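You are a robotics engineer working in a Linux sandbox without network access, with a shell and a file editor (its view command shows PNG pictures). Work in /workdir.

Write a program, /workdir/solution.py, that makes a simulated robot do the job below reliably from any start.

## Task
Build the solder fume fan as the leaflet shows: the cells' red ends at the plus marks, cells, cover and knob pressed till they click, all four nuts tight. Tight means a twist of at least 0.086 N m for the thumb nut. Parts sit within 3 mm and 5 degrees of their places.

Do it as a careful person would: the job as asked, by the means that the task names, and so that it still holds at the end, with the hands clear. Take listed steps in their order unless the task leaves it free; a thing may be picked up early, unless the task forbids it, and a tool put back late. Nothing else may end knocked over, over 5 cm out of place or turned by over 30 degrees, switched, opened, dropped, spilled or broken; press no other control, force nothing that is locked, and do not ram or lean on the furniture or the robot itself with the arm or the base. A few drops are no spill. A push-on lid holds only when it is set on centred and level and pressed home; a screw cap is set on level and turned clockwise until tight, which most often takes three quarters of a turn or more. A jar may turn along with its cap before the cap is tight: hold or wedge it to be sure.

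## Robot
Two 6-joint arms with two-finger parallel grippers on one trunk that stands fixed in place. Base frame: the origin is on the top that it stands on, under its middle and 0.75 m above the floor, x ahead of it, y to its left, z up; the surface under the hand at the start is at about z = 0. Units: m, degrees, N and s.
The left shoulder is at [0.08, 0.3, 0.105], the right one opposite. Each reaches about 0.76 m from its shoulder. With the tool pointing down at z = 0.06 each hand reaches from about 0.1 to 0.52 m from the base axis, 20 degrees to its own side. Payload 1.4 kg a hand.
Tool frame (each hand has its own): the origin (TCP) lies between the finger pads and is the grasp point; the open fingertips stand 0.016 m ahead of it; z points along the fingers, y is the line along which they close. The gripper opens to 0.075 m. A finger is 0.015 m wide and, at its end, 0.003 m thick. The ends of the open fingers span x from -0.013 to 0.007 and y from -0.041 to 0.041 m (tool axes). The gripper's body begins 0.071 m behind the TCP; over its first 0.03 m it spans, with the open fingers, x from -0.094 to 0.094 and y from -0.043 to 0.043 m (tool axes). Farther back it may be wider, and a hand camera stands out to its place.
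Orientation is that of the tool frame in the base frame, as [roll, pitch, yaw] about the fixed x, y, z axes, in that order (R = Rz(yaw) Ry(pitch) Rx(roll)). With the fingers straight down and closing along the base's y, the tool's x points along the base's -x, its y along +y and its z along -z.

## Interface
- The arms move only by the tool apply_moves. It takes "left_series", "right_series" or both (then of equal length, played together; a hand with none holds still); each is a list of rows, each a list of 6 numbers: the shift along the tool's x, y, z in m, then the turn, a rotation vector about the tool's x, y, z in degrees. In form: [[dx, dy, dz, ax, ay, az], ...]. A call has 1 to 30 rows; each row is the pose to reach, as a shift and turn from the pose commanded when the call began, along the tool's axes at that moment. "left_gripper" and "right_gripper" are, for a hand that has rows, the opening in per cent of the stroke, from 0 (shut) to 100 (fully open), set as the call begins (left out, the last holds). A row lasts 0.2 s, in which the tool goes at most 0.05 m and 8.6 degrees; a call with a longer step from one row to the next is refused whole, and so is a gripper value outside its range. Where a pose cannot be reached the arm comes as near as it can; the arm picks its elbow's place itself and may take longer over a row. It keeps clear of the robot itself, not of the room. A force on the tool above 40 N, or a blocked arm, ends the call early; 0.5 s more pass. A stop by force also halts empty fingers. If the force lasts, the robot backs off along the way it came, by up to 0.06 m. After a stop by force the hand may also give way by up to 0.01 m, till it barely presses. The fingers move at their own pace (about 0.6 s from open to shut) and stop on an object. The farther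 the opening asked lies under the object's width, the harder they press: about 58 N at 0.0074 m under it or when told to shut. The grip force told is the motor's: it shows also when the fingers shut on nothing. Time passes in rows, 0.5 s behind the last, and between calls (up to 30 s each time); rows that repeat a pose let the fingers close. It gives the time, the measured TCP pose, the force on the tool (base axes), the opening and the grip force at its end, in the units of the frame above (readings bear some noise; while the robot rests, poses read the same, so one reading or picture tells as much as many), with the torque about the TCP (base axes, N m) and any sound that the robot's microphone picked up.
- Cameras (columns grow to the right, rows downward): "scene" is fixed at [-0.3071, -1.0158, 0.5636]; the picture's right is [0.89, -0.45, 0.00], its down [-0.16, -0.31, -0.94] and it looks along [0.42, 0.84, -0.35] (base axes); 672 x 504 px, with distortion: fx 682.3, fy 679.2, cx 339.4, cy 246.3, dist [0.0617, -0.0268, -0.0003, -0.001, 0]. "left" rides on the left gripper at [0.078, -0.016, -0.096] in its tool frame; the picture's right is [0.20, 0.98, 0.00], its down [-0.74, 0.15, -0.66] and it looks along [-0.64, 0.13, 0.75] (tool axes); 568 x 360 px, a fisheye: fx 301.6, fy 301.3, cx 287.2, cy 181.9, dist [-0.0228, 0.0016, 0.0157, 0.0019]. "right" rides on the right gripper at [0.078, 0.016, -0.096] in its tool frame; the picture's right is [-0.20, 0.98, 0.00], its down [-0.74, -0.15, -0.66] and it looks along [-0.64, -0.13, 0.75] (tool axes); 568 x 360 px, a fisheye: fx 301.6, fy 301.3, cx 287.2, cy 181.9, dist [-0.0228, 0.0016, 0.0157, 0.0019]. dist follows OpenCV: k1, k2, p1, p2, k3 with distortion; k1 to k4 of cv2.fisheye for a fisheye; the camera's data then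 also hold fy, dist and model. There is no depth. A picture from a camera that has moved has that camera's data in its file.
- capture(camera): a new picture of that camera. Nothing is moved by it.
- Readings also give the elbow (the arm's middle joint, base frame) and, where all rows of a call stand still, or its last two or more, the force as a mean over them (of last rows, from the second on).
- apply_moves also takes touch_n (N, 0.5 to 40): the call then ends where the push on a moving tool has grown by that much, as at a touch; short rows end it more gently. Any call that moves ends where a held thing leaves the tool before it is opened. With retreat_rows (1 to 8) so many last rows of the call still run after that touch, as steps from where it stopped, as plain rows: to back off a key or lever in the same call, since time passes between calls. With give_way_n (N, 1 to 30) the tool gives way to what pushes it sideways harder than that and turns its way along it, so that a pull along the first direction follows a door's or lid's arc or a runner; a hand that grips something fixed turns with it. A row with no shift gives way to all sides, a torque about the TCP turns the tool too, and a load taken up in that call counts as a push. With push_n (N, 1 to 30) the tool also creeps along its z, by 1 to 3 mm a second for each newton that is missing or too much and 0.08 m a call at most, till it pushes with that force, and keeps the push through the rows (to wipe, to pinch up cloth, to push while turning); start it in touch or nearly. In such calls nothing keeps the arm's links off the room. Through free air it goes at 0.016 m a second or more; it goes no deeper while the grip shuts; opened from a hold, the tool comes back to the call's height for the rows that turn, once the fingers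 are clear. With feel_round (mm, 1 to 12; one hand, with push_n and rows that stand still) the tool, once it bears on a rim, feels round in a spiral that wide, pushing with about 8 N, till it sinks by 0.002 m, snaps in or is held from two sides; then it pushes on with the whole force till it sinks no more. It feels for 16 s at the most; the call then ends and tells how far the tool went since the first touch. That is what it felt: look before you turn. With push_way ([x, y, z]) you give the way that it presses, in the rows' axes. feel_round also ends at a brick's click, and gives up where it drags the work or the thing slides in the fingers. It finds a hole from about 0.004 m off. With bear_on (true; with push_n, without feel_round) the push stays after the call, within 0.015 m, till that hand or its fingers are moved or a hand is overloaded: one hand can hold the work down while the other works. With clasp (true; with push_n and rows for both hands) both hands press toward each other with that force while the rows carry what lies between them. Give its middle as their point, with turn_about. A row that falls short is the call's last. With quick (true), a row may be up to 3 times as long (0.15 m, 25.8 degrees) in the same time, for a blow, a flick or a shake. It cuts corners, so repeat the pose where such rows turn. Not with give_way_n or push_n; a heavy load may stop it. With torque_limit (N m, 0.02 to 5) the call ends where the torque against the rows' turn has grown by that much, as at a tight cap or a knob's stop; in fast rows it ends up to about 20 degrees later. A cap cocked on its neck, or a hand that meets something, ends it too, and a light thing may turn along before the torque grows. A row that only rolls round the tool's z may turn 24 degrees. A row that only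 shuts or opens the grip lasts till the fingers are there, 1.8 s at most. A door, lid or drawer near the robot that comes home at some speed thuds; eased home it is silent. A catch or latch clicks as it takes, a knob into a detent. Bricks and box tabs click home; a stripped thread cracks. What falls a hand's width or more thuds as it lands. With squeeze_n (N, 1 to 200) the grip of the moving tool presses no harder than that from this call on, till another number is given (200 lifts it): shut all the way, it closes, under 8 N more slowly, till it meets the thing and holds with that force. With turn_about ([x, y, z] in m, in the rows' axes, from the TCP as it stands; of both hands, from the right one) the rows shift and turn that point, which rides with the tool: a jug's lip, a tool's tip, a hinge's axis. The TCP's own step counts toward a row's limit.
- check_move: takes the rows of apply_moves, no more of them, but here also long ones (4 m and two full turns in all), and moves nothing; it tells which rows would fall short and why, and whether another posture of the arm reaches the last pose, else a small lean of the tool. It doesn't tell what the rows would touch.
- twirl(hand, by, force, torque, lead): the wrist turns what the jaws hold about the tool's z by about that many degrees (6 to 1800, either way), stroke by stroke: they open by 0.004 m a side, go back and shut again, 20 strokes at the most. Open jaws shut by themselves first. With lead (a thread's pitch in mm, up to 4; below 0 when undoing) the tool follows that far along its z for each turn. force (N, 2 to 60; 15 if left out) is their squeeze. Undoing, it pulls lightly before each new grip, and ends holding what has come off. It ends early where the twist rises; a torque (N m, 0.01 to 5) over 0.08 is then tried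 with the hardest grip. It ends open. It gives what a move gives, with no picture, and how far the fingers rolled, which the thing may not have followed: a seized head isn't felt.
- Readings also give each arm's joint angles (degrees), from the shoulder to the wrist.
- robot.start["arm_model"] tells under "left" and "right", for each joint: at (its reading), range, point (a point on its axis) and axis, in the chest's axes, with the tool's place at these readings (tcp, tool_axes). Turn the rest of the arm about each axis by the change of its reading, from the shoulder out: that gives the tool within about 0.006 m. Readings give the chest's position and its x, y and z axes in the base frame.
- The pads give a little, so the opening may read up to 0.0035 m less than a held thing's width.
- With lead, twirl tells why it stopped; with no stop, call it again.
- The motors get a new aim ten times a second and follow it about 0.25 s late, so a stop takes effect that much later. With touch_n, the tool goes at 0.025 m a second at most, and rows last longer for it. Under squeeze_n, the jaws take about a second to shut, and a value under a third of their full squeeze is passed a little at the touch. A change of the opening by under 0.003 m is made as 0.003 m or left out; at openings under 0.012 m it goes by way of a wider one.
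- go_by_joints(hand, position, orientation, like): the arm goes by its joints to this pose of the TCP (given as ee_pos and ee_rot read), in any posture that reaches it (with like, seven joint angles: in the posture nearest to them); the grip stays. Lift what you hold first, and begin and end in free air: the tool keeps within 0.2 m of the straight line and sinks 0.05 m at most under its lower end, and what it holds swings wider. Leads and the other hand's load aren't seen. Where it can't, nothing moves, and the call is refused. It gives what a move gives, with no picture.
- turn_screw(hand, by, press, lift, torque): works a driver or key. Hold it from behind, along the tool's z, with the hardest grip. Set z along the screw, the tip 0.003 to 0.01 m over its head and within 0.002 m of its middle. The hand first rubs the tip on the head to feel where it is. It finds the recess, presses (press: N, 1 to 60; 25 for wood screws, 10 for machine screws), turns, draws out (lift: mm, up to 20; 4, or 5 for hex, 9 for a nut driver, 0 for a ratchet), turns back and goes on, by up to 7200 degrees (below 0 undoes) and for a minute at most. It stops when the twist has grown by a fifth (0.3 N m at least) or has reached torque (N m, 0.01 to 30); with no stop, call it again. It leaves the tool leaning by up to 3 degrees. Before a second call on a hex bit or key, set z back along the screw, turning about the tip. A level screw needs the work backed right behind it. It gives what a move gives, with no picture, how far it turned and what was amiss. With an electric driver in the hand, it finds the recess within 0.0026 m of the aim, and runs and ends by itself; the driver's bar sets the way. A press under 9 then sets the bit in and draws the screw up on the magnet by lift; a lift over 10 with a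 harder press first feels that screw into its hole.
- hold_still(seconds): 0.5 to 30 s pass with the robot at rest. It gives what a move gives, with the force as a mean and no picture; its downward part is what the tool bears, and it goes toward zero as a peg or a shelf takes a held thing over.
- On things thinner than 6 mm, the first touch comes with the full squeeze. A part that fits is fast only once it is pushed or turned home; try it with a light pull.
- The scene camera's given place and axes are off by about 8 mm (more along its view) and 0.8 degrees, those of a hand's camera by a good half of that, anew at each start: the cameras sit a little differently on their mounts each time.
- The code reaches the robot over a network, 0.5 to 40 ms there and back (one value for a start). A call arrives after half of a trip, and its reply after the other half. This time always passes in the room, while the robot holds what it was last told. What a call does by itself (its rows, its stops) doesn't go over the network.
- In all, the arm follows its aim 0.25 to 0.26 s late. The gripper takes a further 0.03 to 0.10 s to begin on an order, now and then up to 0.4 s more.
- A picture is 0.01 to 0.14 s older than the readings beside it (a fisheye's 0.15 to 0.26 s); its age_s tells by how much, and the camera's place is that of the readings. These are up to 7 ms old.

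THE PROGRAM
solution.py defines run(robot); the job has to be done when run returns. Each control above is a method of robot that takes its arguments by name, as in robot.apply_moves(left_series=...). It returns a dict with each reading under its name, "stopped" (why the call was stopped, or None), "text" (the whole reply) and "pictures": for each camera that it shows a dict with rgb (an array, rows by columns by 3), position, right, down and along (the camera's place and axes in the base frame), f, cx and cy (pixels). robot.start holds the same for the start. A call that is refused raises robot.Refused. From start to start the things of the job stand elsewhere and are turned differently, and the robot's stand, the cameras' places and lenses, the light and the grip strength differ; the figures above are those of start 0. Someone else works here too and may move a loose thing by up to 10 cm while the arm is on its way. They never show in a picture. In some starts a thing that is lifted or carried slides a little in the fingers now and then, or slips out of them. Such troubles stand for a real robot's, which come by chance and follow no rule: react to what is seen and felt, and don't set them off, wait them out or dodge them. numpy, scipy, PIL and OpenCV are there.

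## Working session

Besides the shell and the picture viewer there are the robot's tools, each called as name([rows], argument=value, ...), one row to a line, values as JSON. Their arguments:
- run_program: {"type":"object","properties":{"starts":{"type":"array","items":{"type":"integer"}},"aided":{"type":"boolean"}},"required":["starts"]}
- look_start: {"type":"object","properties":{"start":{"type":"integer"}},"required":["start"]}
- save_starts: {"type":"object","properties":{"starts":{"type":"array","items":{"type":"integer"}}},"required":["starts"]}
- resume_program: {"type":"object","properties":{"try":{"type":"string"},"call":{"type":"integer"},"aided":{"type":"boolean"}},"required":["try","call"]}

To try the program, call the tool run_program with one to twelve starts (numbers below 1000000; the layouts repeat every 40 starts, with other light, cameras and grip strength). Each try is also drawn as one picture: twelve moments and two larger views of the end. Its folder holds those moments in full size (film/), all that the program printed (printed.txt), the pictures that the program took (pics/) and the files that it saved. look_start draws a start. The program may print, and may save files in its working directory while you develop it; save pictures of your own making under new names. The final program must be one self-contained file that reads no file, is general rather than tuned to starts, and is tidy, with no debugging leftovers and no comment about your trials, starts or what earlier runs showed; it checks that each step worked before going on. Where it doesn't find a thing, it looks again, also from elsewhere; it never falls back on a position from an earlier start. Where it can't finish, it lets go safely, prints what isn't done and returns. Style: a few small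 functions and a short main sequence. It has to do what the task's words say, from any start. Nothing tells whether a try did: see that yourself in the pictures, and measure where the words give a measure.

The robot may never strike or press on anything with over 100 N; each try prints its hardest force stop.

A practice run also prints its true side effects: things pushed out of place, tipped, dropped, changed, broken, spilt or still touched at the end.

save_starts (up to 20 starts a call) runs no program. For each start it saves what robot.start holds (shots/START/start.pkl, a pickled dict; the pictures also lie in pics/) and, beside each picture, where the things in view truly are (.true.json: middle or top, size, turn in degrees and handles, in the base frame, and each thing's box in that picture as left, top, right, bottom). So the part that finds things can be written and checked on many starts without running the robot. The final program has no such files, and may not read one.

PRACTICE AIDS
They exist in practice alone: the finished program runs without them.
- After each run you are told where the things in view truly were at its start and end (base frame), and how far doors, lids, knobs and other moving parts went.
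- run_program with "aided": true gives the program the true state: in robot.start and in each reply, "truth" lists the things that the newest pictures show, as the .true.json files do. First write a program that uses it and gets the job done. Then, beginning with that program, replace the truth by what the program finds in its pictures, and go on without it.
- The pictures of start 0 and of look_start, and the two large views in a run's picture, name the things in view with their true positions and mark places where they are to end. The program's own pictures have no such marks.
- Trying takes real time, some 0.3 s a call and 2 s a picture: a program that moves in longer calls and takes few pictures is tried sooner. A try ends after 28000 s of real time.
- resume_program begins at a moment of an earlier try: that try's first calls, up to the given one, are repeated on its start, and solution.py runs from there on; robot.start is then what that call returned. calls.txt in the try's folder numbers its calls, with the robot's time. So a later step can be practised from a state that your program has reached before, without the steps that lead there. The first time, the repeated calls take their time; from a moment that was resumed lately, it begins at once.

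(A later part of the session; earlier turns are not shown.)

```bash
cd /workdir && cat src/g_bench.py
```

```text
# ---------------------------------------------------------------- the bench

KIT = {'cover': 1, 'fan': 1, 'frame': 1, 'guard': 1, 'cell': 2, 'filter': 1, 'nut': 4, 'knob': 1, 'spacer': 4}
LEVELS = {'guard': (13, 0), 'cell': (14, 9)}  # heights of a part's origin on the tray and on the table
LOOKOUTS = [  # x, y toward the arm's side, z, heading toward the other side, lean
    (.30, .30, .14, 0, 0), (.34, .16, .14, 20, 5), (.28, .04, .135, 10, 10), (.17, .15, .15, -15, 0),
    (.18, .20, .16, 75, 0), (.14, .12, .14, 120, 0), (.30, .10, .135, 130, 0), (.29, .32, .15, 105, 0)]
FULLY_OPEN, FAINT = 0.075, 0.42
MAP_CELL = 3 * MM


def lookouts(arm, swivel=0.0):
    return [arm.eased(pointing_down((x, arm.sign * y, z), arm.sign * (swivel - heading), lean))
            for x, y, z, heading, lean in LOOKOUTS]


class Bench:
    """The arms, the parts and what is known of them."""

    def __init__(self, robot):
        self.belief = Belief()
        self.arms = [Arm(robot, side, self.belief) for side in ('left', 'right')]
        self.base, self.trunk, self.sighting = Thing(self.belief, 'base'), Thing(self.belief, 'trunk'), Frame(self.belief)
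        self.things = [self.base, self.trunk] + [Thing(self.belief, kind) for kind, count in KIT.items() for _ in range(count)]
        self.first_doubts = np.diag(self.belief.P).copy()
        self.view, self.clutter, self.searches, self.blocked = None, None, 0, []

    def known(self):
        return [thing for thing in self.things if thing.known and (not isinstance(thing.parent, Thing) or thing.parent.known)]

    def held(self, arm):
        return next((thing for thing in self.known() if thing.parent is arm.tool), None)

    def travel(self, arm, T, gap=None):
        """Rises, swings over, clear of the trunk, and comes down to T. The fingers move only once the hand is up."""
        up, over = arm.aloft(arm.tool.T), arm.aloft(T)
        if up[2, 3] > arm.tool.T[2, 3] + 5 * MM:
            arm.glide(up, rest=0)
        trunk, routes = Obstacles([self.trunk]), []
        for least_x in (-1, 0.14, 0.19):
            out = [pose(np.maximum(E[:3, 3], (least_x, -1, 0)), E[:3, :3]) for E in (up, over)]
            route = np.clip([arm.tool.angles_for(E) for E in (*out, over)], LOWEST + 1, HIGHEST - 1)
            if not np.isnan(route).any():
                room = min(trunk.clearances(arm.tool.pose_at(q), FULLY_OPEN).min() for q in joint_path([arm.aim, *route]))
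                routes.append((room, route))
                if room > 0.015:
                    break
        arm.swing([*max(routes, key=lambda route: route[0])[1], arm.tool.angles_for(T)], gap=gap)

    def park(self, arm):
        if not arm.parked:
            self.travel(arm, pointing_down((0.27, 0.37 * arm.sign, 0.16), 15 * arm.sign))
            arm.parked = True

    def bring(self, arm, T, gap=None):
        """Takes a hand to T, or as near as it gets, with the other arm out of the way."""
        self.park(self.arms[arm is self.arms[0]])
        self.travel(arm, arm.eased(T), gap)

    def observe(self, view, wanted, **options):
        return observe(self.belief, view, self.known(), wanted, **options)

    def look(self, arm):
        """Takes a picture. Gives the things that show where they should."""
        self.view = arm.view()
        return self.observe(self.view, self.known(), least=FAINT)

    def sight(self, arm, doubts):
        """Looks at things that may have strayed by the given variances, or by more. Gives those that don't show."""
        for thing, variances in doubts.items():
            thing.loosen(variances)
        self.look(arm)
        scores = {thing: self.showing(thing) for thing in doubts}
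        for thing, widening in itertools.product(doubts, (10, 60)):
            if scores[thing] < 0.6:
                before = self.belief.saved()
                thing.loosen(doubts[thing] * widening)
                self.observe(self.view, self.family(thing), least=FAINT)
                if self.showing(thing) > max(scores[thing] + 0.1, 0.5):
                    scores[thing] = self.showing(thing)
                else:
                    self.belief.x, self.belief.P = before
        return [thing for thing in doubts if scores[thing] <= FAINT]

    def family(self, thing):
        return [other for other in self.known() if thing in (other, other.parent)]

    def showing(self, thing):
        """The share of a thing's edges, or of a large part on it, that the last picture showed."""
        return max(share for other, (share, size) in self.view.scores.items()
                   if other is thing or size > 40 and getattr(other, 'parent', None) is thing)

    def fit_mount(self, views):
        """Finds how the camera sits on the hand from the fingers, which stay sharp in the mean picture."""
        mean = copy.copy(views[0])
        mean.rgb = np.mean([view.rgb for view in views], axis=0)
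        for widest in (40, 25, 12):
            fit_view(self.belief, mean, [], [], widest)
        for view in views:
            self.observe(view, [], widest=4)

    def fit_base(self, views):
        """Finds the base in the pictures of an arm whose errors are not yet known."""
        belief, base, was_known = self.belief, self.base, self.base.known
        sightings = sorted([(*candidates('base', [view], 1, 0)[0], view) for view in views], key=lambda s: -s[0])
        for _, T, view in sightings:
            before = belief.saved()
            if not was_known:
                base.put(None, T, lying(50, 30))
            now = view.tool.q, view.tool.play, view.tool.gap
            view.tool.arrive(*view.readings)
            self.sighting.put(view.tool.camera, inverse(view.T) @ T, np.zeros(6))
            J, miss = base.jacobian() - self.sighting.jacobian(), twist_between(base.T, self.sighting.T)
            step, belief.P = belief.weigh(J, 1 / spread(5, 5, 1e3, 1e3, 1e3, 4), miss)
            belief.x += step
            found = self.observe(view, [base], least=0.7)
            view.tool.arrive(*now)
            if found and view.scores[base][1] > 100:
                return [self.observe(other, [base], least=0.65) for _, _, other in sightings]
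            belief.x, belief.P, base.known = *before, was_known
        raise Setback('the base was not found')

    def adopt(self, thing, T, views, parent=None, shift=2.5, least=0.55):
        """Checks a place where a thing may lie against the pictures that show it best."""
        before = *self.belief.saved(), thing.parent, thing.anchor
        thing.put(parent, T, lying(shift, 5, 1.5 if thing.kind in LEVELS else 0.15))
        weights = np.array([view.shades_at(thing.T[None, None, :3, 3])[1].item() for view in views])
        best = [views[k] for k in np.argsort(-weights)[:3] if weights[k] > max(0.25 * weights.max(), 0.05)]
        agreeing = [view for view in best if thing in self.observe(view, self.family(thing), least=least)]
        if 2 * len(agreeing) > len(best) and not thing.mistaken(agreeing[0]):
            return True
        self.belief.x, self.belief.P, thing.parent, thing.anchor, thing.known = *before, False
        return False

    def overlaps(self, T):
        return any(solid.distance(act(inverse(place), T[None, :3, 3] + 2 * MM * UP)).min() < 3 * MM
                   for thing in self.known() for solid, place in thing.pieces())

    def seek(self, thing, views):
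        """Looks in these pictures for a thing whose place is not known."""
        if thing is self.trunk:
            guesses = sorted(itertools.product(np.arange(-2, 3) * 0.012, repeat=2), key=np.linalg.norm)
            return any(self.adopt(thing, pose((*guess, 0)), views, shift=6, least=0.7) for guess in guesses)
        found = [c for level in LEVELS.get(thing.kind, (0,)) for c in candidates(thing.kind, views, KIT.get(thing.kind, 1) + 3, level)]
        found.sort(key=lambda c: -c[0])
        if thing is self.base:
            return any(self.adopt(thing, T @ flat_pose((0, 0, 0), yaw), views, shift=6) for _, T in found for yaw in (0, 180))
        return any(score > 0.25 and not self.overlaps(T) and self.adopt(thing, T, views) for score, T in found)

    def take_stock(self, views):
        """Calibrates both arms and finds the parts, from pictures of the whole table."""
        for arm in self.arms:
            own = [view for view in views if view.tool is arm.tool]
            self.fit_mount(own)
            self.fit_base(own)
        for _ in range(2):
            for thing in self.things:
                if not thing.known:
                    self.seek(thing, views)
            for view in views:
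                self.observe(view, self.known())
            self.belief.P = np.diag(self.first_doubts)
            for thing in self.known():
                thing.put(None, flat_pose(thing.T[:3, 3] * (1, 1, thing.kind in LEVELS), yaw_of(thing.T)),
                          lying(10, 5 * (thing is not self.trunk), 1.5 if thing.kind in LEVELS else 0.15))
            for view in views:
                self.observe(view, self.known(), widest=4)
        if not self.trunk.known:
            self.trunk.put(None, pose(), np.zeros(6))
        self.clutter = (chart(views, field_grid(MAP_CELL, 0), ['table'])[0]['table'] < 0.45) & ~self.footprints(self.known(), 8 * MM)

    def footprints(self, things, margin):
        """A map of where these things stand."""
        covered = np.zeros(field_grid(MAP_CELL, 0).shape[:2], np.uint8)
        for solid, T in [piece for thing in things for piece in thing.pieces()]:
            outline = cv2.convexHull(np.round((act(T, solid.points)[:, :2] - FIELD[0]) / MAP_CELL).astype(np.int32)[:, ::-1].copy())
            cv2.fillConvexPoly(covered, outline, 1)
        return cv2.distanceTransform(1 - covered, cv2.DIST_L2, 3) * MAP_CELL <= margin

    def survey(self):
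        """Pictures of the whole table."""
        views = []
        for arm in self.arms:
            for T in lookouts(arm, 8 * self.searches):
                self.travel(arm, T)
                views.append(arm.view())
            self.park(arm)
        self.searches += 1
        return views

    def find(self, thing):
        """Looks for a thing where it was thought to be, then from ever farther around."""
        last, views = thing.T[:2, 3], []
        thing.known, self.searches = False, self.searches + 1
        stations = [(arm, T) for arm in self.arms for T in lookouts(arm, 12 * np.sin(self.searches))]
        stations.sort(key=lambda s: np.linalg.norm(s[1][:2, 3] - 0.08 * s[1][:2, 0] - last) + 0.1 * s[0].parked)
        for arm, T in stations:
            self.bring(arm, T, None if self.held(arm) else FULLY_OPEN)
            self.look(arm)
            views.append(self.view)
            stays = thing.parent is self.base or thing is self.base
            if stays and self.adopt(thing, thing.local, views[-1:], thing.parent, 1.5, 0.5) or self.seek(thing, views):
                return
        raise Setback(f'the {thing.kind} was not found')
```

```bash
cd /workdir && cat src/c_view.py src/d_belief.py
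```

```text
# ---------------------------------------------------------------- pictures

CONTRAST = np.array([[.33, .34, .33], [1, -1, 0], [.5, .5, -1]])
GAMMA = 1.6


class View:
    """A hand camera's picture, with the arm's readings at that moment."""

    def __init__(self, picture, tool):
        self.tool, self.readings, self.gap = tool, (tool.q, tool.play, tool.gap), tool.gap
        self.rgb = cv2.GaussianBlur(picture['rgb'].astype(np.float32), (0, 0), 0.5)
        self.focus = np.array([picture['f'], picture['fy']])
        self.middle = np.array([picture['cx'], picture['cy']])
        self.bend = np.r_[np.array(picture['dist'][:4], float)[::-1], 1]
        self.size = np.array(self.rgb.shape[1::-1])
        self.T = tool.camera.T

    def colours(self):
        """Each pixel's colour against the table's, and whether the hand leaves it free."""
        coarse = np.stack(np.meshgrid(np.arange(2, self.size[0], 4), np.arange(2, self.size[1], 4)), -1)
        rays = self.rays(coarse.reshape(-1, 2))
        free = np.isinf(cast(hand_pieces(self.T @ inverse(self.tool.camera.local), self.gap), self.T[:3, 3], rays)[0])
        near = self.rgb[2::4, 2::4].reshape(-1, 3)[free & (rays[:, 2] < -0.5)]
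        low, high = np.percentile(near.sum(1), (50, 85))
        white = np.median(near[(near.sum(1) >= low) & (near.sum(1) <= high)], axis=0)
        free = cv2.resize(cv2.erode(free.reshape(coarse.shape[:2]).astype(np.float32), np.ones((3, 3))), tuple(self.size))
        return np.dstack([np.log((self.rgb + 4) / (white + 4)) @ CONTRAST.T, free]).astype(np.float32)

    def pixels(self, points):
        p = (points - self.T[:3, 3]) @ self.T[:3, :3]
        r = np.hypot(p[..., 0], p[..., 1]) + 1e-12
        angle = np.arctan2(r, p[..., 2])
        return p[..., :2] * (angle * np.polyval(self.bend, angle ** 2) / r)[..., None] * self.focus + self.middle

    def rays(self, pixels):
        m = (pixels - self.middle) / self.focus
        r = angle = np.hypot(m[..., 0], m[..., 1]) + 1e-12
        for _ in range(4):
            angle = r / np.polyval(self.bend, angle ** 2)
        return np.concatenate([m * (np.sin(angle) / r)[..., None], np.cos(angle)[..., None]], -1) @ self.T[:3, :3].T

    def shades_at(self, points):
        """Colours at a grid of points in the room, and how well each is seen."""
        seen = cv2.remap(self.colours, self.pixels(points).astype(np.float32), None, cv2.INTER_LINEAR)
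        return seen[..., :3], seen[..., 3] * np.minimum((0.25 / np.linalg.norm(points - self.T[:3, 3], axis=-1)) ** 4, 1.5)

    def inside(self, pixels, border=5):
        return ((pixels > border) & (pixels < self.size - 1 - border)).all(-1)


def cast(pieces, eye, rays):
    """For each ray the distance to the nearest (solid, pose) piece, its number and its shading."""
    depth, which, shade = np.full(len(rays), np.inf), np.full(len(rays), -1), np.ones(len(rays))
    for k, (solid, T) in enumerate(pieces):
        to_centre = act(T, solid.centre) - eye
        far = np.linalg.norm(to_centre)
        near = np.flatnonzero(rays @ to_centre > (np.sqrt(far ** 2 - solid.radius ** 2) if far > solid.radius else -far))
        if len(near):
            t, face = solid.hit((eye - T[:3, 3]) @ T[:3, :3], rays[near] @ T[:3, :3])
            first = t < depth[near]
            near = near[first]
            depth[near], which[near] = t[first], k
            shade[near] = 0.55 + 0.45 * np.clip(solid.normals[face[first]] @ T[2, :3], 0, 1)
    return depth, which, shade


class Edges:
    """The edges of some pieces as they should show in a view, and where they are found."""

    def __init__(self, view, pieces, wanted):
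        eye = view.T[:3, 3]
        rows = [np.zeros((0, 7))]
        for k in np.flatnonzero(wanted):
            solid, T = pieces[k]
            shown = solid.outline((eye - T[:3, 3]) @ T[:3, :3])
            rows.append(np.c_[act(T, solid.points[shown]), solid.steps[shown] @ T[:3, :3].T, np.full(shown.sum(), k)])
        rows = np.concatenate(rows)
        rows = rows[view.inside(view.pixels(rows[:, :3]))]
        self.points, self.piece = rows[:, :3], rows[:, 6].astype(int)
        self.limit = np.array([solid.reach for solid, _ in pieces])[self.piece] * MM
        self.limit = np.maximum(self.limit * view.focus[0] / np.linalg.norm(self.points - eye, axis=1), 2.6)
        self.pixels = view.pixels(self.points)
        along = view.pixels(self.points + rows[:, 3:6]) - self.pixels
        length = np.linalg.norm(along, axis=1) + 1e-9
        self.share = np.minimum(length / 3, 1)
        self.normal = along[:, ::-1] * [-1, 1] / length[:, None]
        rays = np.concatenate([view.rays(self.pixels + side * self.normal) for side in (0, -1, 1)])
        depth, which, shade = (a.reshape(3, -1) for a in cast(pieces, eye, rays))
        colours = np.array([COLOURS[solid.colour] for solid, _ in pieces] + [COLOURS['table']])[which]
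        colours[..., 0] += np.log(shade)
        shiny = np.array([solid.colour == 'brass' for solid, _ in pieces] + [False])[which] & (shade > 0.97)
        colours = np.stack([colours, np.where(shiny[..., None], COLOURS['glint'], colours)], 2)
        self.step = np.nan_to_num(colours[2] - colours[1])
        self.keep((depth[0] > np.linalg.norm(self.points - eye, axis=1) - 0.6 * MM)
                  & (np.linalg.norm(self.step[:, 0], axis=1) > 0.2) & (self.share > 0.1))

    def keep(self, chosen):
        for name, value in vars(self).items():
            setattr(self, name, value[chosen])

    def search(self, view, reach):
        """Looks up to reach pixels across each edge for the expected step in colour."""
        k = np.arange(-reach.max() - 2, reach.max() + 2.1, 0.5)
        grid = (self.pixels[:, None, None] + k[:, None, None] * self.normal[:, None, None]
                + np.array([-1.2, 0, 1.2])[:, None] * (self.normal[:, ::-1] * [1, -1])[:, None, None])
        grid = grid.astype(np.float32).reshape(len(grid), -1, 2)
        profile = cv2.remap(view.rgb, grid, None, cv2.INTER_LINEAR, borderMode=cv2.BORDER_REPLICATE)
        profile, k = profile.reshape(len(grid), -1, 3, 3).mean(2), k[2:-2]
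        steps = np.log((profile[:, 4:] + 6) / (profile[:, :-4] + 6)) @ CONTRAST.T
        size = np.linalg.norm(self.step, axis=2, keepdims=True) + 1e-9
        score = self.step / size @ steps.swapaxes(1, 2)
        off_colour = np.sqrt(np.maximum((steps ** 2).sum(2)[:, None] - score ** 2, 0))
        score = np.minimum(score - 0.3 * off_colour, 0.6 * size + 0.2 * score).max(1)
        best = np.arange(len(grid)), (score * np.exp(-0.5 * (k / reach[:, None]) ** 2) * (abs(k) <= reach[:, None])).argmax(1)
        slope = profile[:, 4:] ** GAMMA - profile[:, :-4] ** GAMMA
        slope = np.maximum((slope * slope[best][:, None]).sum(2), 0)
        slope = (slope / (slope[best][:, None] + 1e-9)) ** 2
        self.offset = k[best[1]]
        for _ in range(3):
            weight = slope * np.exp(-0.5 * ((k - self.offset[:, None]) / 1.2) ** 2) + 1e-9
            self.offset = (weight @ k) / weight.sum(1)
        self.strength = np.clip((score[best] - 0.05) / 0.15, 0, 1)

    def gradient(self, view):
        """Pixels that each edge moves along its normal, per metre along each axis."""
        return np.stack([((view.pixels(self.points + 1e-5 * e) - self.pixels) * self.normal).sum(1) for e in np.eye(3)], 1) / 1e-5


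# ---------------------------------------------------------------- what is known

def lying(shift, yaw, height=0.15):
    """Variances for a thing that lies flat."""
    return spread(shift, shift, height, 0.15, 0.15, yaw)


class Belief:
    """One Gaussian over the errors of both arms and the places of all things."""

    def __init__(self):
        self.x, self.P = np.zeros(0), np.zeros((0, 0))

    def add(self, mean, variances):
        self.x, self.P = np.r_[self.x, mean], block_diag(self.P, np.diag(variances))
        return slice(len(self.x) - len(mean), len(self.x))

    def saved(self):
        return self.x.copy(), self.P.copy()

    def loosen(self, block, variances, keep=1.0):
        self.x[block] *= keep
        self.P[block] *= keep
        self.P[:, block] *= keep
        self.P[block, block] += np.diag(variances)

    def weigh(self, J, weights, residuals):
        """The step and the covariance that some measurements lead to."""
        P = np.linalg.solve(np.eye(len(self.x)) + self.P @ (J.T * weights @ J), self.P)
        return P @ (J.T @ (weights * residuals)), (P + P.T) / 2


class Frame:
    """An uncertain pose, which rides on a parent frame or stands in the room."""

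    def __init__(self, belief, parent=None, anchor=np.eye(4), variances=np.zeros(6)):
        self.belief, self.block = belief, belief.add(np.zeros(6), variances)
        self.parent, self.anchor = parent, anchor

    def put(self, parent, anchor, variances):
        self.parent, self.anchor = parent, anchor
        self.belief.loosen(self.block, variances, keep=0)

    @property
    def local(self):
        return nudged(self.anchor, self.belief.x[self.block])

    @property
    def T(self):
        return self.parent.T @ self.local if self.parent else self.local

    def jacobian(self):
        """How the frame's twist in the room follows from the belief's state."""
        J, R = np.zeros((6, len(self.belief.x))), np.eye(3)
        if self.parent:
            J, T = self.parent.jacobian(), self.parent.T
            R = T[:3, :3]
            J[:3] += np.cross(J[3:].T, R @ self.local[:3, 3]).T
        J[:, self.block] += block_diag(R, R)
        return J


class Thing(Frame):
    def __init__(self, belief, kind):
        super().__init__(belief)
        self.kind, self.known = kind, False

    def put(self, parent, anchor, variances):
        super().put(parent, anchor, variances)
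        self.known = True

    def loosen(self, variances):
        self.belief.loosen(self.block, variances)

    def pieces(self):
        T = self.T
        return [(solid, T) for solid in SOLIDS[self.kind]]

    def mistaken(self, view):
        """A nut and the knob look alike but for the nut's hole."""
        if self.kind not in ('nut', 'knob'):
            return False
        top = np.stack(np.meshgrid(np.arange(-4, 4.1, 0.5), np.arange(-4, 4.1, 0.5), 13.5 if self.kind == 'knob' else 12), -1)
        brightness = view.shades_at(act(self.T, top[:, :, 0] * MM))[0][..., 0]
        return (np.median(brightness) - brightness.min() > 0.2) != (self.kind == 'nut')


class Tool:
    """The true pose of a hand: the read joint angles and a model of their errors."""
    ERRORS = np.array(  # mean and deviation: offsets, gains, sag per N m, play of the first joint
        [(0, 1.5), (0, 1.2), (0, 1.2), (0, 3), (0, 1.8), (0, 3.5)]
        + [(0.1, 0.15), (0, 0.15), (0.14, 0.15), (0.2, 0.25), (-0.42, 0.15), (0, 0.1)]
        + [(0.05, 0.02), (0.09, 0.04), (0.97, 0.15), (0.68, 0.1), (-0.12, 0.03)])
    SLACK = spread(0.4, 0.4, 0.4, 0.1, 0.1, 0.1)

    def __init__(self, belief, pillar, mount):
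        self.belief, self.pillar = belief, pillar
        self.errors = belief.add(self.ERRORS[:, 0], self.ERRORS[:, 1] ** 2)
        self.foot = Frame(belief, None, pose(pillar, turn(1, -0.8)), spread(12, 8, 8, 0.5, 0.6, 0.1))
        self.slack = belief.add(np.zeros(6), self.SLACK)
        self.camera = Frame(belief, self, mount, spread(4.5, 3, 4.5, 0.3, 0.3, 0.3))
        self.q, self.play, self.gap, self.seen_at, self.memo = np.zeros(6), 0.0, 0.075, None, (None,)

    def terms(self, q):
        return np.c_[np.eye(6), np.diag((q - (0, 25, 80, 75, 0, 0)) / 50),
                     np.diag(np.r_[0, gravity_torques(q), 0])[:, 1:5], np.eye(6)[0] * self.play]

    def chain(self):
        key = (self.q.tobytes(), self.play, self.belief.x[self.errors].tobytes())
        if key != self.memo[0]:
            terms = self.terms(self.q)
            self.memo = key, terms, *arm_chain(self.q + terms @ self.belief.x[self.errors])
        return self.memo[1:]

    @property
    def T(self):
        return nudged(self.foot.T @ self.chain()[-1], self.belief.x[self.slack])

    def jacobian(self):
        terms, places, axes, T = self.chain()
        J, R = self.foot.jacobian(), self.foot.T[:3, :3]
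        J[:3] += np.cross(J[3:].T, R @ T[:3, 3]).T
        J[:, self.errors] = np.radians(np.r_[R @ np.cross(axes, T[:3, 3] - places).T, R @ axes.T]) @ terms
        J[:, self.slack] = np.eye(6)
        return J

    def pose_at(self, q):
        """The true pose at other readings."""
        T = arm_chain(q + self.terms(q) @ self.belief.x[self.errors])[-1]
        return nudged(self.foot.T @ T, self.belief.x[self.slack])

    def angles_for(self, T):
        """The readings at which the hand truly has this pose."""
        q = true = arm_angles(inverse(self.foot.T) @ nudged(T, -self.belief.x[self.slack]))
        for _ in range(2):
            q = true - self.terms(q) @ self.belief.x[self.errors]
        return q

    def arrive(self, q, play, gap):
        """Takes new readings over; the unmodelled slack fades with the way gone."""
        keep = np.exp(-np.abs(q - self.q).sum() / 60)
        self.belief.loosen(self.slack, self.SLACK * (1 - keep ** 2), keep)
        self.q, self.play, self.gap = q, play, gap

    def pieces(self):
        return hand_pieces(self.T, self.gap)


def edge_terms(view, owners, wanted):
    """The edges that should show of the wanted owners, their owners' numbers and their Jacobian."""
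    view.T = view.tool.camera.T
    pieces = [(k, piece) for k, owner in enumerate(owners) for piece in owner.pieces()]
    edges = Edges(view, [piece for _, piece in pieces], [owners[k] in wanted and piece[0].reach for k, piece in pieces])
    owner = np.array([k for k, _ in pieces])[edges.piece]
    gradient = edges.gradient(view)

    def moved_by(frame, chosen):
        return np.c_[gradient[chosen], np.cross(edges.points[chosen] - frame.T[:3, 3], gradient[chosen])] @ frame.jacobian()

    J = -moved_by(view.tool.camera, owner >= 0)
    for k in set(owner):
        J[owner == k] += moved_by(owners[k], owner == k)
    return edges, owner, J


def fit_view(belief, view, things, wanted, widest):
    """Fits the wanted things to a picture. Gives the new covariance and, for each, how well and how much it shows."""
    owners = [view.tool] + [thing for thing in things if thing.known]
    prior, P, narrow = belief.x.copy(), belief.P, 1.0
    for _ in range(14):
        edges, owner, J = edge_terms(view, owners, [view.tool] + wanted)
        doubt = np.minimum(2.5 * np.sqrt(np.abs(J @ belief.P * J).sum(1)), widest)
        reach = np.maximum(doubt * narrow, 2)
        edges.search(view, reach)
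        noise = np.maximum(reach / 3, 0.8)
        weights = edges.share * edges.strength * (reach < edges.limit) / (noise ** 2 + 2 * edges.offset ** 2)
        step, P = belief.weigh(J, weights, edges.offset + J @ (belief.x - prior))
        moved = np.abs(J @ (prior + step - belief.x)).max()
        belief.x, narrow = prior + step, narrow * 0.68
        if narrow * doubt.max() < 1.2 and moved < 0.5:
            break
    found = edges.share * edges.strength * (np.abs(edges.offset) < 1.3)
    shown = {o: edges.share[owner == k].sum() for k, o in enumerate(owners)}
    return P, {o: (found[owner == k].sum() / (shown[o] + 1e-6), shown[o]) for k, o in enumerate(owners)}


def observe(belief, view, things, wanted, widest=30, least=0.5):
    """Takes a picture into the belief. Gives the wanted things that showed where they should."""
    tool = view.tool
    now = tool.q, tool.play, tool.gap
    tool.arrive(*view.readings)
    prior = belief.x.copy()
    while True:
        P, scores = fit_view(belief, view, things, wanted, widest)
        good = [thing for thing in wanted if scores[thing][0] > least]
        if all(thing in good or scores[thing][1] < 1 for thing in wanted):
            break
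        belief.x, wanted = prior.copy(), good
    belief.P, view.T, view.scores = P, tool.camera.T, scores
    tool.arrive(*now)
    return good
```

```bash
cd /workdir && cat src/f_find.py; cat dev/load.py dev/harness.py dev/t_dry.py dev/t_stock.py dev/t_probe.py; ls runs; ls runs/*/survey.pkl; nproc; free -m
```

```text
# ---------------------------------------------------------------- finding things

FIELD = np.array([(-0.12, -0.44), (0.58, 0.44)])
SYMMETRY = {'base': 360, 'cell': 360, 'cover': 180, 'fan': 90, 'frame': 90, 'filter': 90, 'guard': 90,
            'knob': 0, 'spacer': 0, 'nut': 0}
SOUGHT = {  # grid size, height of the plane searched over the part's origin, colours that tell it, weight of its dark marks
    'base': (3, 17, ('slab', 'black', 'red'), 0), 'cover': (2, 14, ('teal',), 0), 'fan': (2, 24, ('black', 'white'), 0),
    'frame': (2, 11, ('orange',), 0), 'guard': (1, 5, ('white',), 0.8), 'cell': (2, 3, ('green', 'red'), 0),
    'filter': (2, 6, ('black',), 0), 'nut': (1, 12, ('brass',), 0.5), 'knob': (2, 11, ('yellow',), 0),
    'spacer': (2, 6, ('blue',), 0)}
DIMMEST = {'white': 0.45, 'table': 0.7, 'black': 2, 'slab': 0.45}


def field_grid(cell, height):
    x, y = np.meshgrid(*(np.arange(low, high, cell) for low, high in FIELD.T), indexing='ij')
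    return np.stack([x, y, np.full_like(x, height)], -1)


def darkness(brightness):
    return cv2.GaussianBlur(brightness, (0, 0), 2.5) - brightness


def likeness(shades, colour):
    if colour == 'mark':
        return np.clip(darkness(shades[..., 0]) / 0.15, -1, 1)
    bright, hue = COLOURS[colour][0], np.array(COLOURS[colour][1:], np.float32)
    depth = np.linalg.norm(hue)
    along = hue / depth if depth else np.array([1, 0], np.float32)
    off = shades[..., 1:] - hue
    misfit = (np.maximum(np.maximum(shades[..., 0] - bright - 0.25, bright - DIMMEST.get(colour, 0.6) - shades[..., 0]), 0) / 0.2) ** 2
    misfit += (off @ along / (0.06 + 0.3 * depth)) ** 2 + (off @ (along[::-1] * (1, -1)) / (0.09 + 0.07 * depth)) ** 2
    return np.exp(-0.5 * misfit)


def chart(views, grid, colours):
    """How much each place of the grid looks like each colour, and how well it was seen."""
    sums, seen = dict.fromkeys(colours, 0), 1e-6
    for view in views:
        shades, weight = view.shades_at(grid)
        seen = seen + weight
        for colour in colours:
            sums[colour] = sums[colour] + weight * likeness(shades, colour)
    return {colour: (total / (seen + 0.03)).astype(np.float32) for colour, total in sums.items()}, seen


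@functools.cache
def stencils(kind):
    """Weights over a part seen from above, for each of its telling colours."""
    solids, (cell, _, colours, marks) = SOLIDS[kind], SOUGHT[kind]
    cell *= MM
    n = int((max(np.linalg.norm(solid.points[:, :2], axis=1).max() for solid in solids) + 10 * MM) / cell)
    along = (np.arange(3 * (2 * n + 1)) - 3 * n - 1) * cell / 3
    rays = np.stack([*np.meshgrid(along, along, indexing='ij'), np.full((len(along),) * 2, -5.0)], -1)
    rays /= np.linalg.norm(rays, axis=-1, keepdims=True)
    which = cast([(solid, np.eye(4)) for solid in solids], 5 * UP, rays.reshape(-1, 3))[1].reshape(rays.shape[:2])
    shown = np.array([solid.colour for solid in solids] + ['table'])[which]
    away = cv2.distanceTransform((which < 0).astype(np.uint8), cv2.DIST_L2, 3) * cell / 3
    *masks, rim, marked = (cv2.resize(mask.astype(np.float32), (2 * n + 1,) * 2, interpolation=cv2.INTER_AREA) for mask in (
        *(shown == colour for colour in colours), (away > 3 * MM) & (away < 10 * MM), np.isin(shown, ('slot', 'hole'))))
    shares = np.array([mask.sum() for mask in masks]) ** 0.25
    shares *= (1 - marks) / shares.sum()
    weights = {colour: mask / mask.sum() * share for colour, mask, share in zip(colours, masks, shares)}
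    weights[colours[0]] -= 0.8 * shares[0] * rim / rim.sum()
    if marks:
        weights['mark'] = -marks * darkness(marked) / np.abs(darkness(marked)).sum()
    return weights


def candidates(kind, views, count, low):
    """The places that look most like this kind of part, as (score, pose)."""
    cell, weights = SOUGHT[kind][0] * MM, stencils(kind)
    grid = field_grid(cell, (low + SOUGHT[kind][1]) * MM)
    looks, n = chart(views, grid, weights)[0], len(weights[SOUGHT[kind][2][0]])
    best, best_yaw = np.full(grid.shape[:2], -1.0), np.zeros(grid.shape[:2])
    for yaw in np.arange(0, max(SYMMETRY[kind], 1), 6 if kind == 'base' else 10):
        spin = cv2.getRotationMatrix2D((n // 2, n // 2), yaw, 1)
        score = sum(cv2.filter2D(looks[c], -1, cv2.warpAffine(weights[c], spin, (n, n))) for c in weights)
        best_yaw[score > best], best = yaw, np.maximum(score, best)
    found = []
    for _ in range(count):
        i = np.unravel_index(best.argmax(), best.shape)
        found.append((best[i], flat_pose((*grid[i][:2], low * MM), best_yaw[i])))
        best[np.linalg.norm(grid - grid[i], axis=-1) < max(0.3 * n * cell, 12 * MM)] = -1
    return found


import glob,os,pickle,json,time,sys
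os.environ.setdefault('OMP_NUM_THREADS','1');os.environ.setdefault('OPENBLAS_NUM_THREADS','1')
for _f in sorted(glob.glob('/workdir/src/*.py')): exec(compile(open(_f).read(),_f,'exec'))
np.set_printoptions(linewidth=200,suppress=True,precision=2)
def show(view,pix=(),good=None,sc=2,crop=None):
    im=(255*np.clip(view.rgb[:,:,::-1]/210.,0,1)**0.65).astype(np.uint8)
    im=cv2.resize(im,None,fx=sc,fy=sc,interpolation=cv2.INTER_CUBIC)
    for i,uv in enumerate(pix):
        cv2.circle(im,tuple((((uv+.5)*sc-.5)*16).astype(int).tolist()),14,(0,255,0) if good is None or good[i] else (255,0,255),-1,cv2.LINE_AA,4)
    im=np.ascontiguousarray(im[::-1,::-1])
    if crop: im=im[int(crop[1]*sc):int(crop[3]*sc),int(crop[0]*sc):int(crop[2]*sc)]
    return im
def tile(ims,cols,name='/workdir/tmp/a.png'):
    ims=list(ims)
    H=max(i.shape[0] for i in ims);W=max(i.shape[1] for i in ims)
    ims=[np.pad(i,((0,H-i.shape[0]),(0,W-i.shape[1]),(0,0))) for i in ims]
    while len(ims)%cols: ims.append(ims[0]*0)
    cv2.imwrite(name,np.vstack([np.hstack(ims[i:i+cols]) for i in range(0,len(ims),cols)]))
KIND={'fume fan base':'base','rubber spacer':'spacer','square fan':'fan','filter frame':'frame','carbon filter':'filter','fan guard':'guard','round cell':'cell','thumb nut':'nut','cell cover':'cover'}
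def kind_of(t): return KIND.get(t['name'],'knob' if 'knob' in t['name'] else None)
def true_pose(t):
    k=kind_of(t); c=t['centre']
    z={'cell':c[2],'guard':t['foot_top_z'][0]}.get(k,0)
    return flat_pose((c[0],c[1],z),t['yaw'])
def nominal(side):
    s=1 if side=='left' else -1
    return pose((.0782,-s*.0163,-.0958),Rotation.from_euler('xyz',(-41.04,0,90-s*11.705),degrees=True).as_matrix())
PIL={'left':np.array([.06,.3,.105]),'right':np.array([.06,-.3,.105])}
def truth_of(s,extra=()):
    tr={}
    for f in glob.glob(f'/workdir/shots/{s%40}/pics/*.true.json'):
        for t in json.load(open(f))['things']: tr[(t['name'],tuple(t['centre'][:2]))]=t
    for t in extra: tr.setdefault((t['name'],tuple(t['centre'][:2])),t)
    return [t for t in tr.values() if kind_of(t)]
class FakeRobot:
    start=pickle.load(open('/workdir/shots/0/start.pkl','rb'))
def load_survey(path,arms):
    L=pickle.load(open(path,'rb'));views=[]
    for l in L:
        t=arms[l['side']].tool;t.q,t.play,t.gap=l['q'],l['play'],l['gap'];v=View(l['pic'],t);v.T=t.camera.T;v.side=l['side'];views.append(v)
    s=int(path.split('start')[1].split('/')[0])
    return views,truth_of(s,[t for l in L for t in l.get('truth') or []])
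def rect(views,T,half,res=.25,power=6):
    g=np.arange(-half,half,res)*MM;X,Y=np.meshgrid(g,-g);P=act(T,np.stack([X,Y,0*X],-1));acc=0;W=1e-12
    for v in views:
        px=v.pixels(P);e=v.T[:3,3];d=np.linalg.norm(P-e,axis=-1);s=slice(None,None,8)
        Tt=v.T@inverse(v.tool.camera.local);pcs=[(so,Tt@pose((0,sd*v.gap/2,0))) for sd in FINGERS for so in FINGERS[sd]]+[(PALM,Tt)]
        free=np.isinf(cast(pcs,e,((P-e)/d[...,None])[s,s].reshape(-1,3))[0]).reshape(d[s,s].shape)
        free=cv2.resize(cv2.erode(free.astype(np.uint8),np.ones((3,3))),d.shape[::-1])
        w=(v.inside(px)*free*(.2/d)**power)[...,None];acc=acc+w*cv2.remap(v.rgb,px.astype(np.float32),None,cv2.INTER_CUBIC);W=W+w
    im=(255*np.clip(acc/W/210,0,1)**.65).astype(np.uint8)[:,:,::-1].copy()
    for k in np.arange(-(half//10)*10,half,10): 
        i=int((k+half)/res);im[i,:6]=im[:6,i]=(0,0,255)
    return im
def calibrated(path):
    B=Belief();arms={s:Arm(FakeRobot,s,B) for s in PIL};views,tr=load_survey(path,arms);things=[]
    for t in tr:
        th=Thing(B,kind_of(t)); th.put(None,true_pose(t),spread(1,1,.15,.15,.15,1)); things.append(th)
    P0=B.P.copy()
    for p in range(3):
        B.P=P0.copy()
        for v in views: observe(B,v,things,things)
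    return B,arms,views,things
def pic_of(run,n):
    """picture taken by call n (by the proxy's count)"""
    caps=[l[0] for l in pickle.load(open(run+'/calls.pkl','rb')) if l[1]=='capture']
    fs=sorted([x for x in glob.glob(run+'/pics/*.png') if '/000_' not in x],key=lambda x:int(x.split('/')[-1].split('_')[0]))[-len(caps):]
    p=fs[caps.index(n)];j=json.load(open(p[:-3]+'json'));j['rgb']=cv2.imread(p)[:,:,::-1];return j
import load,pickle,time,numpy as np
class Proxy:
    """logs calls; survives pickling"""
    real=None; n=0; log=[]; aided=None
    Refused=Exception
    def __init__(s,robot): Proxy.real=robot; Proxy.Refused=robot.Refused
    def __getstate__(s): return {}
    def __setstate__(s,d): pass
    @property
    def start(s): return Proxy.real.start
    def __getattr__(s,name):
        if name.startswith('__'): raise AttributeError(name)
        def call(**kw):
            o=getattr(Proxy.real,name)(**kw); Proxy.n+=1
            Proxy.log.append((Proxy.n,name,kw,{k:v for k,v in o.items() if k!='pictures'}))
            if o.get('truth'):
                for t in o['truth']: Proxy.last_truth=o['truth']
            return o
        return call
def note(*a):
    with open('notes.txt','a') as f: print(Proxy.n,*a,file=f)
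def checkpoint(name,state): pickle.dump((Proxy.n,state),open(f'ck_{name}.pkl','wb')); note('CHECKPOINT',name)
def restore(path):
    Proxy.n,state=pickle.load(open(path,'rb')); return state
def finish(): pickle.dump(Proxy.log,open('calls.pkl','wb'))
"""kinematic dry run: no pictures, perfect arm"""
import load
from load import *
class Dry:
    Refused=KeyError
    def __init__(s):
        s.start=dict(FakeRobot.start);s.r=dict(s.start);s.T={k:read_pose(s.r,k) for k in PIL};s.t=0;s.n=0;s.b=None;s.kind=None;s.minroom=1;s.pics=0
    def apply_moves(s,**kw):
        side='left' if 'left_series' in kw else 'right';rows=np.array(kw[side+'_series']);k=3 if kw.get('quick') else 1;assert 1<=len(rows)<=30
        P=[pose()]+[pose(r[:3],Rotation.from_rotvec(r[3:],degrees=True).as_matrix()) for r in rows]
        for A,B in zip(P,P[1:]):
            t=twist_between(A,B)
            assert np.linalg.norm(t[:3])<=.05*k and np.degrees(np.linalg.norm(t[3:]))<=8.6*k,('step',t)
        arm=s.b.arms[side=='right']
        for B in P[1:]:
            q=arm_angles(inverse(arm.pillar)@s.T[side]@B);assert joint_room(q)>0,q
            s.minroom=min(s.minroom,Obstacles([s.b.trunk]).clearances(arm.tool.pose_at(q),.03).min()) if arm.tool.pose_at(q)[0,3]<.16 else s.minroom
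        s.T[side]=s.T[side]@P[-1];s.t+=.2*len(rows)+.5;s.n+=1
        r=s.r;r[side+'_ee_pos']=s.T[side][:3,3];r[side+'_ee_rot']=Rotation.from_matrix(s.T[side][:3,:3]).as_euler('xyz',degrees=True)
        if side+'_gripper' in kw:
            g=kw[side+'_gripper']*.00075;w=(GRIPS[s.kind][0]-1.2)*MM if s.kind else 0
            r[side+'_finger_gap']=max(g,w);r[side+'_grasp_force']=10*(g<w)
        r['stopped']=None;r['heard']='snap'
        if 'torque_limit' in kw and s.step.part.parent is s.b.base:
            p=s.step.part;ang=np.abs(rows[-1,3:]).max();p.anchor=raised(p.anchor,-ang/360*.7*MM);s.strokes.append(ang)
            if p.local[2,3]<.0674: p.anchor=s.step.seat;r['stopped']='torque'
        return r
def one(s):
    r=Dry();b=Bench(r);r.b=b;out=[];t0=time.process_time()
    b.trunk.put(None,pose(),np.zeros(6));b.clutter=np.zeros(field_grid(MAP_CELL,0).shape[:2],bool)
    for t in truth_of(s):
        th=[x for x in b.things if x.kind==kind_of(t) and not x.known]
        if th: th[0].put(None,true_pose(t),np.zeros(6))
    for k,t in enumerate(b.things):
        if not t.known: t.put(None,flat_pose((*next(Planner(b,t).spots(t))[:2],LEVELS.get(t.kind,(0,))[-1]*MM)),np.zeros(6))
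    def sight(arm,d): r.pics+=1;return []
    b.sight=sight;steps=leaflet();log=[]
    import traceback;load.print=lambda m:log.append(m+'@'+','.join(x.name for x in traceback.extract_tb(sys.exception().__traceback__)[2:]))
    cg=load.choose_grip
    def choose(bench,parts,step):
        thing,arm,G,ideal=o=cg(bench,parts,step);c=Planner(bench,thing).cost(arm,thing.T@G,open_gap(thing.kind),head_room(thing.kind))
        out.append('%s%s%d %.0f/%.0f'%(step.kind[:2],arm.side[0].upper(),round((180-tilt_of(G))/10),c,ideal)) if c>2.5 or ideal>2.5 or tilt_of(G)<165 else 0;return o
    load.choose_grip=choose
    ff=load.Fitting.finish
    def fin(self):
        if self.thing.kind=='nut': self.move(3.4*MM);self.height=lambda:3.4*MM
        ff(self)
    load.Fitting.finish=fin
    try:
        for st in steps+steps[-4:]:
            r.kind=st.kind;r.step=st;r.strokes=[];carry_out(b,st,steps)
            if len(r.strokes)>1: out.append('[%d]'%r.strokes[0])
    except Setback as e: log.append('GIVE UP '+str(e))
    load.choose_grip=cg;load.Fitting.finish=ff
    return '%2d t%d n%d p%d cpu%d room%.0f '%(s,r.t,r.n,r.pics,time.process_time()-t0,r.minroom*1e3)+' '.join(out)+' '+' '.join(dict.fromkeys(log))
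if __name__=='__main__':
    import multiprocessing as mp
    cv2.setNumThreads(1)
    with mp.Pool(2) as p:
        for r in p.imap(one,[int(a) for a in sys.argv[1:]] or range(40)): print(r,flush=True)
from load import *
paths=[p for p in sorted(glob.glob('/workdir/runs/*/survey.pkl')) if not sys.argv[1:] or any(a in p for a in sys.argv[1:])]
def one(path):
    b=Bench(FakeRobot);arms={a.side:a for a in b.arms};views,tr=load_survey(path,arms);t0=time.time()
    try: b.take_stock(views)
    except Setback as e: return f'{path} {e}'
    pr=[];un=[];off=b.base.T-[true_pose(x) for x in tr if kind_of(x)=='base'][0]
    for t in b.things:
        ts=[true_pose(x) for x in tr if kind_of(x)==t.kind]
        if not t.known: un.append('MISSING '+t.kind);continue
        d=[np.linalg.norm((t.T-x-off)[:2,3]) for x in ts]
        if d and min(d)<.03: pr.append((t,ts[np.argmin(d)]))
        elif t.kind!='knob': un.append(f'?{t.kind}{t.T[:2,3]}')
    P=np.array([t.T[:2,3] for t,_ in pr]);Q=np.array([x[:2,3] for _,x in pr]);p=(P-P.mean(0))@[1,1j];q=(Q-Q.mean(0))@[1,1j];r=np.vdot(p,q);r/=abs(r);e=abs(p*r-q)*1e3
    sy=lambda t:SYMMETRY[t.kind] or 1e-9
    ye=[abs((yaw_of(t.T)+np.degrees(np.angle(r))-yaw_of(x)+sy(t)/2)%sy(t)-sy(t)/2) for t,x in pr];ze=[abs(t.T[2,3]-x[2,3])*1e3 for t,x in pr]
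    pickle.dump((b,views),open(path.replace('survey','stock'),'wb'))
    return '%s %.0fs shift %s rot %.1f err med %.1f max %.1f(%s) yaw %.1f(%s) z %.1f(%s) fing %.2f %s'%(path[14:-11],time.time()-t0,(P-Q).mean(0)*1e3,np.degrees(np.angle(r)),np.median(e),e.max(),pr[e.argmax()][0].kind,max(ye),pr[np.argmax(ye)][0].kind,max(ze),pr[np.argmax(ze)][0].kind,min(np.median([v.scores[v.tool][0] for v in views if v.side==s]) for s in arms),un)
import multiprocessing as mp
cv2.setNumThreads(1)
with mp.Pool(2) as p:
    for r in p.imap(one,paths): print(r)
from load import *
import re,collections
L=pickle.load(open('/workdir/runs/025_start0/probe.pkl','rb'))
b=Bench(FakeRobot);b.trunk.put(None,pose(),np.zeros(6));O=Obstacles([b.trunk])
rows=collections.defaultdict(list)
for P,side,lean,h,q,txt in L:
    T=pose((*P,0)[:3])@grip_pose('spacer',h,lean);c=O.clearances(T,.024).min()*1e3+4
    if 'every row' in txt: s='OK'
    else:
        why='b' if "robot's body" in txt else 'o' if 'other arm' in txt else 'j' if 'joint' in txt else 's' if 'itself' in txt else '?'
        s=why+'%d'%(1e3*float(re.search(r'short by ([\d.]+) m',txt).group(1)))+('*' if not txt.split('short: ')[1].startswith('row 4') else '')
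        if why in '?s': ex=txt
    rows[(P,side[0],lean)].append('%d:%s(%d)'%(h,s,min(c,99)))
for k,v in rows.items(): print(k,' '.join(v))

002_start1
004_start4
005_start4
006_start12
006_start14
006_start3
007_start0
008_start0
009_start0
010_start1
010_start10
010_start2
010_start5
010_start6
010_start7
010_start8
010_start9
011_start0
012_start0
013_start0
014_start0
015_start0
016_start0
017_start0
018_start0
019_start0
020_start0
021_start0
022_start0
023_start0
024_start0
025_start0
runs/007_start0/survey.pkl
runs/010_start1/survey.pkl
runs/010_start10/survey.pkl
runs/010_start2/survey.pkl
runs/010_start5/survey.pkl
runs/010_start6/survey.pkl
runs/010_start7/survey.pkl
runs/010_start8/survey.pkl
runs/010_start9/survey.pkl
2
               total        used        free      shared  buff/cache   available
Mem:            3984         328        3630          13         247        3656
Swap:              0           0           0
```

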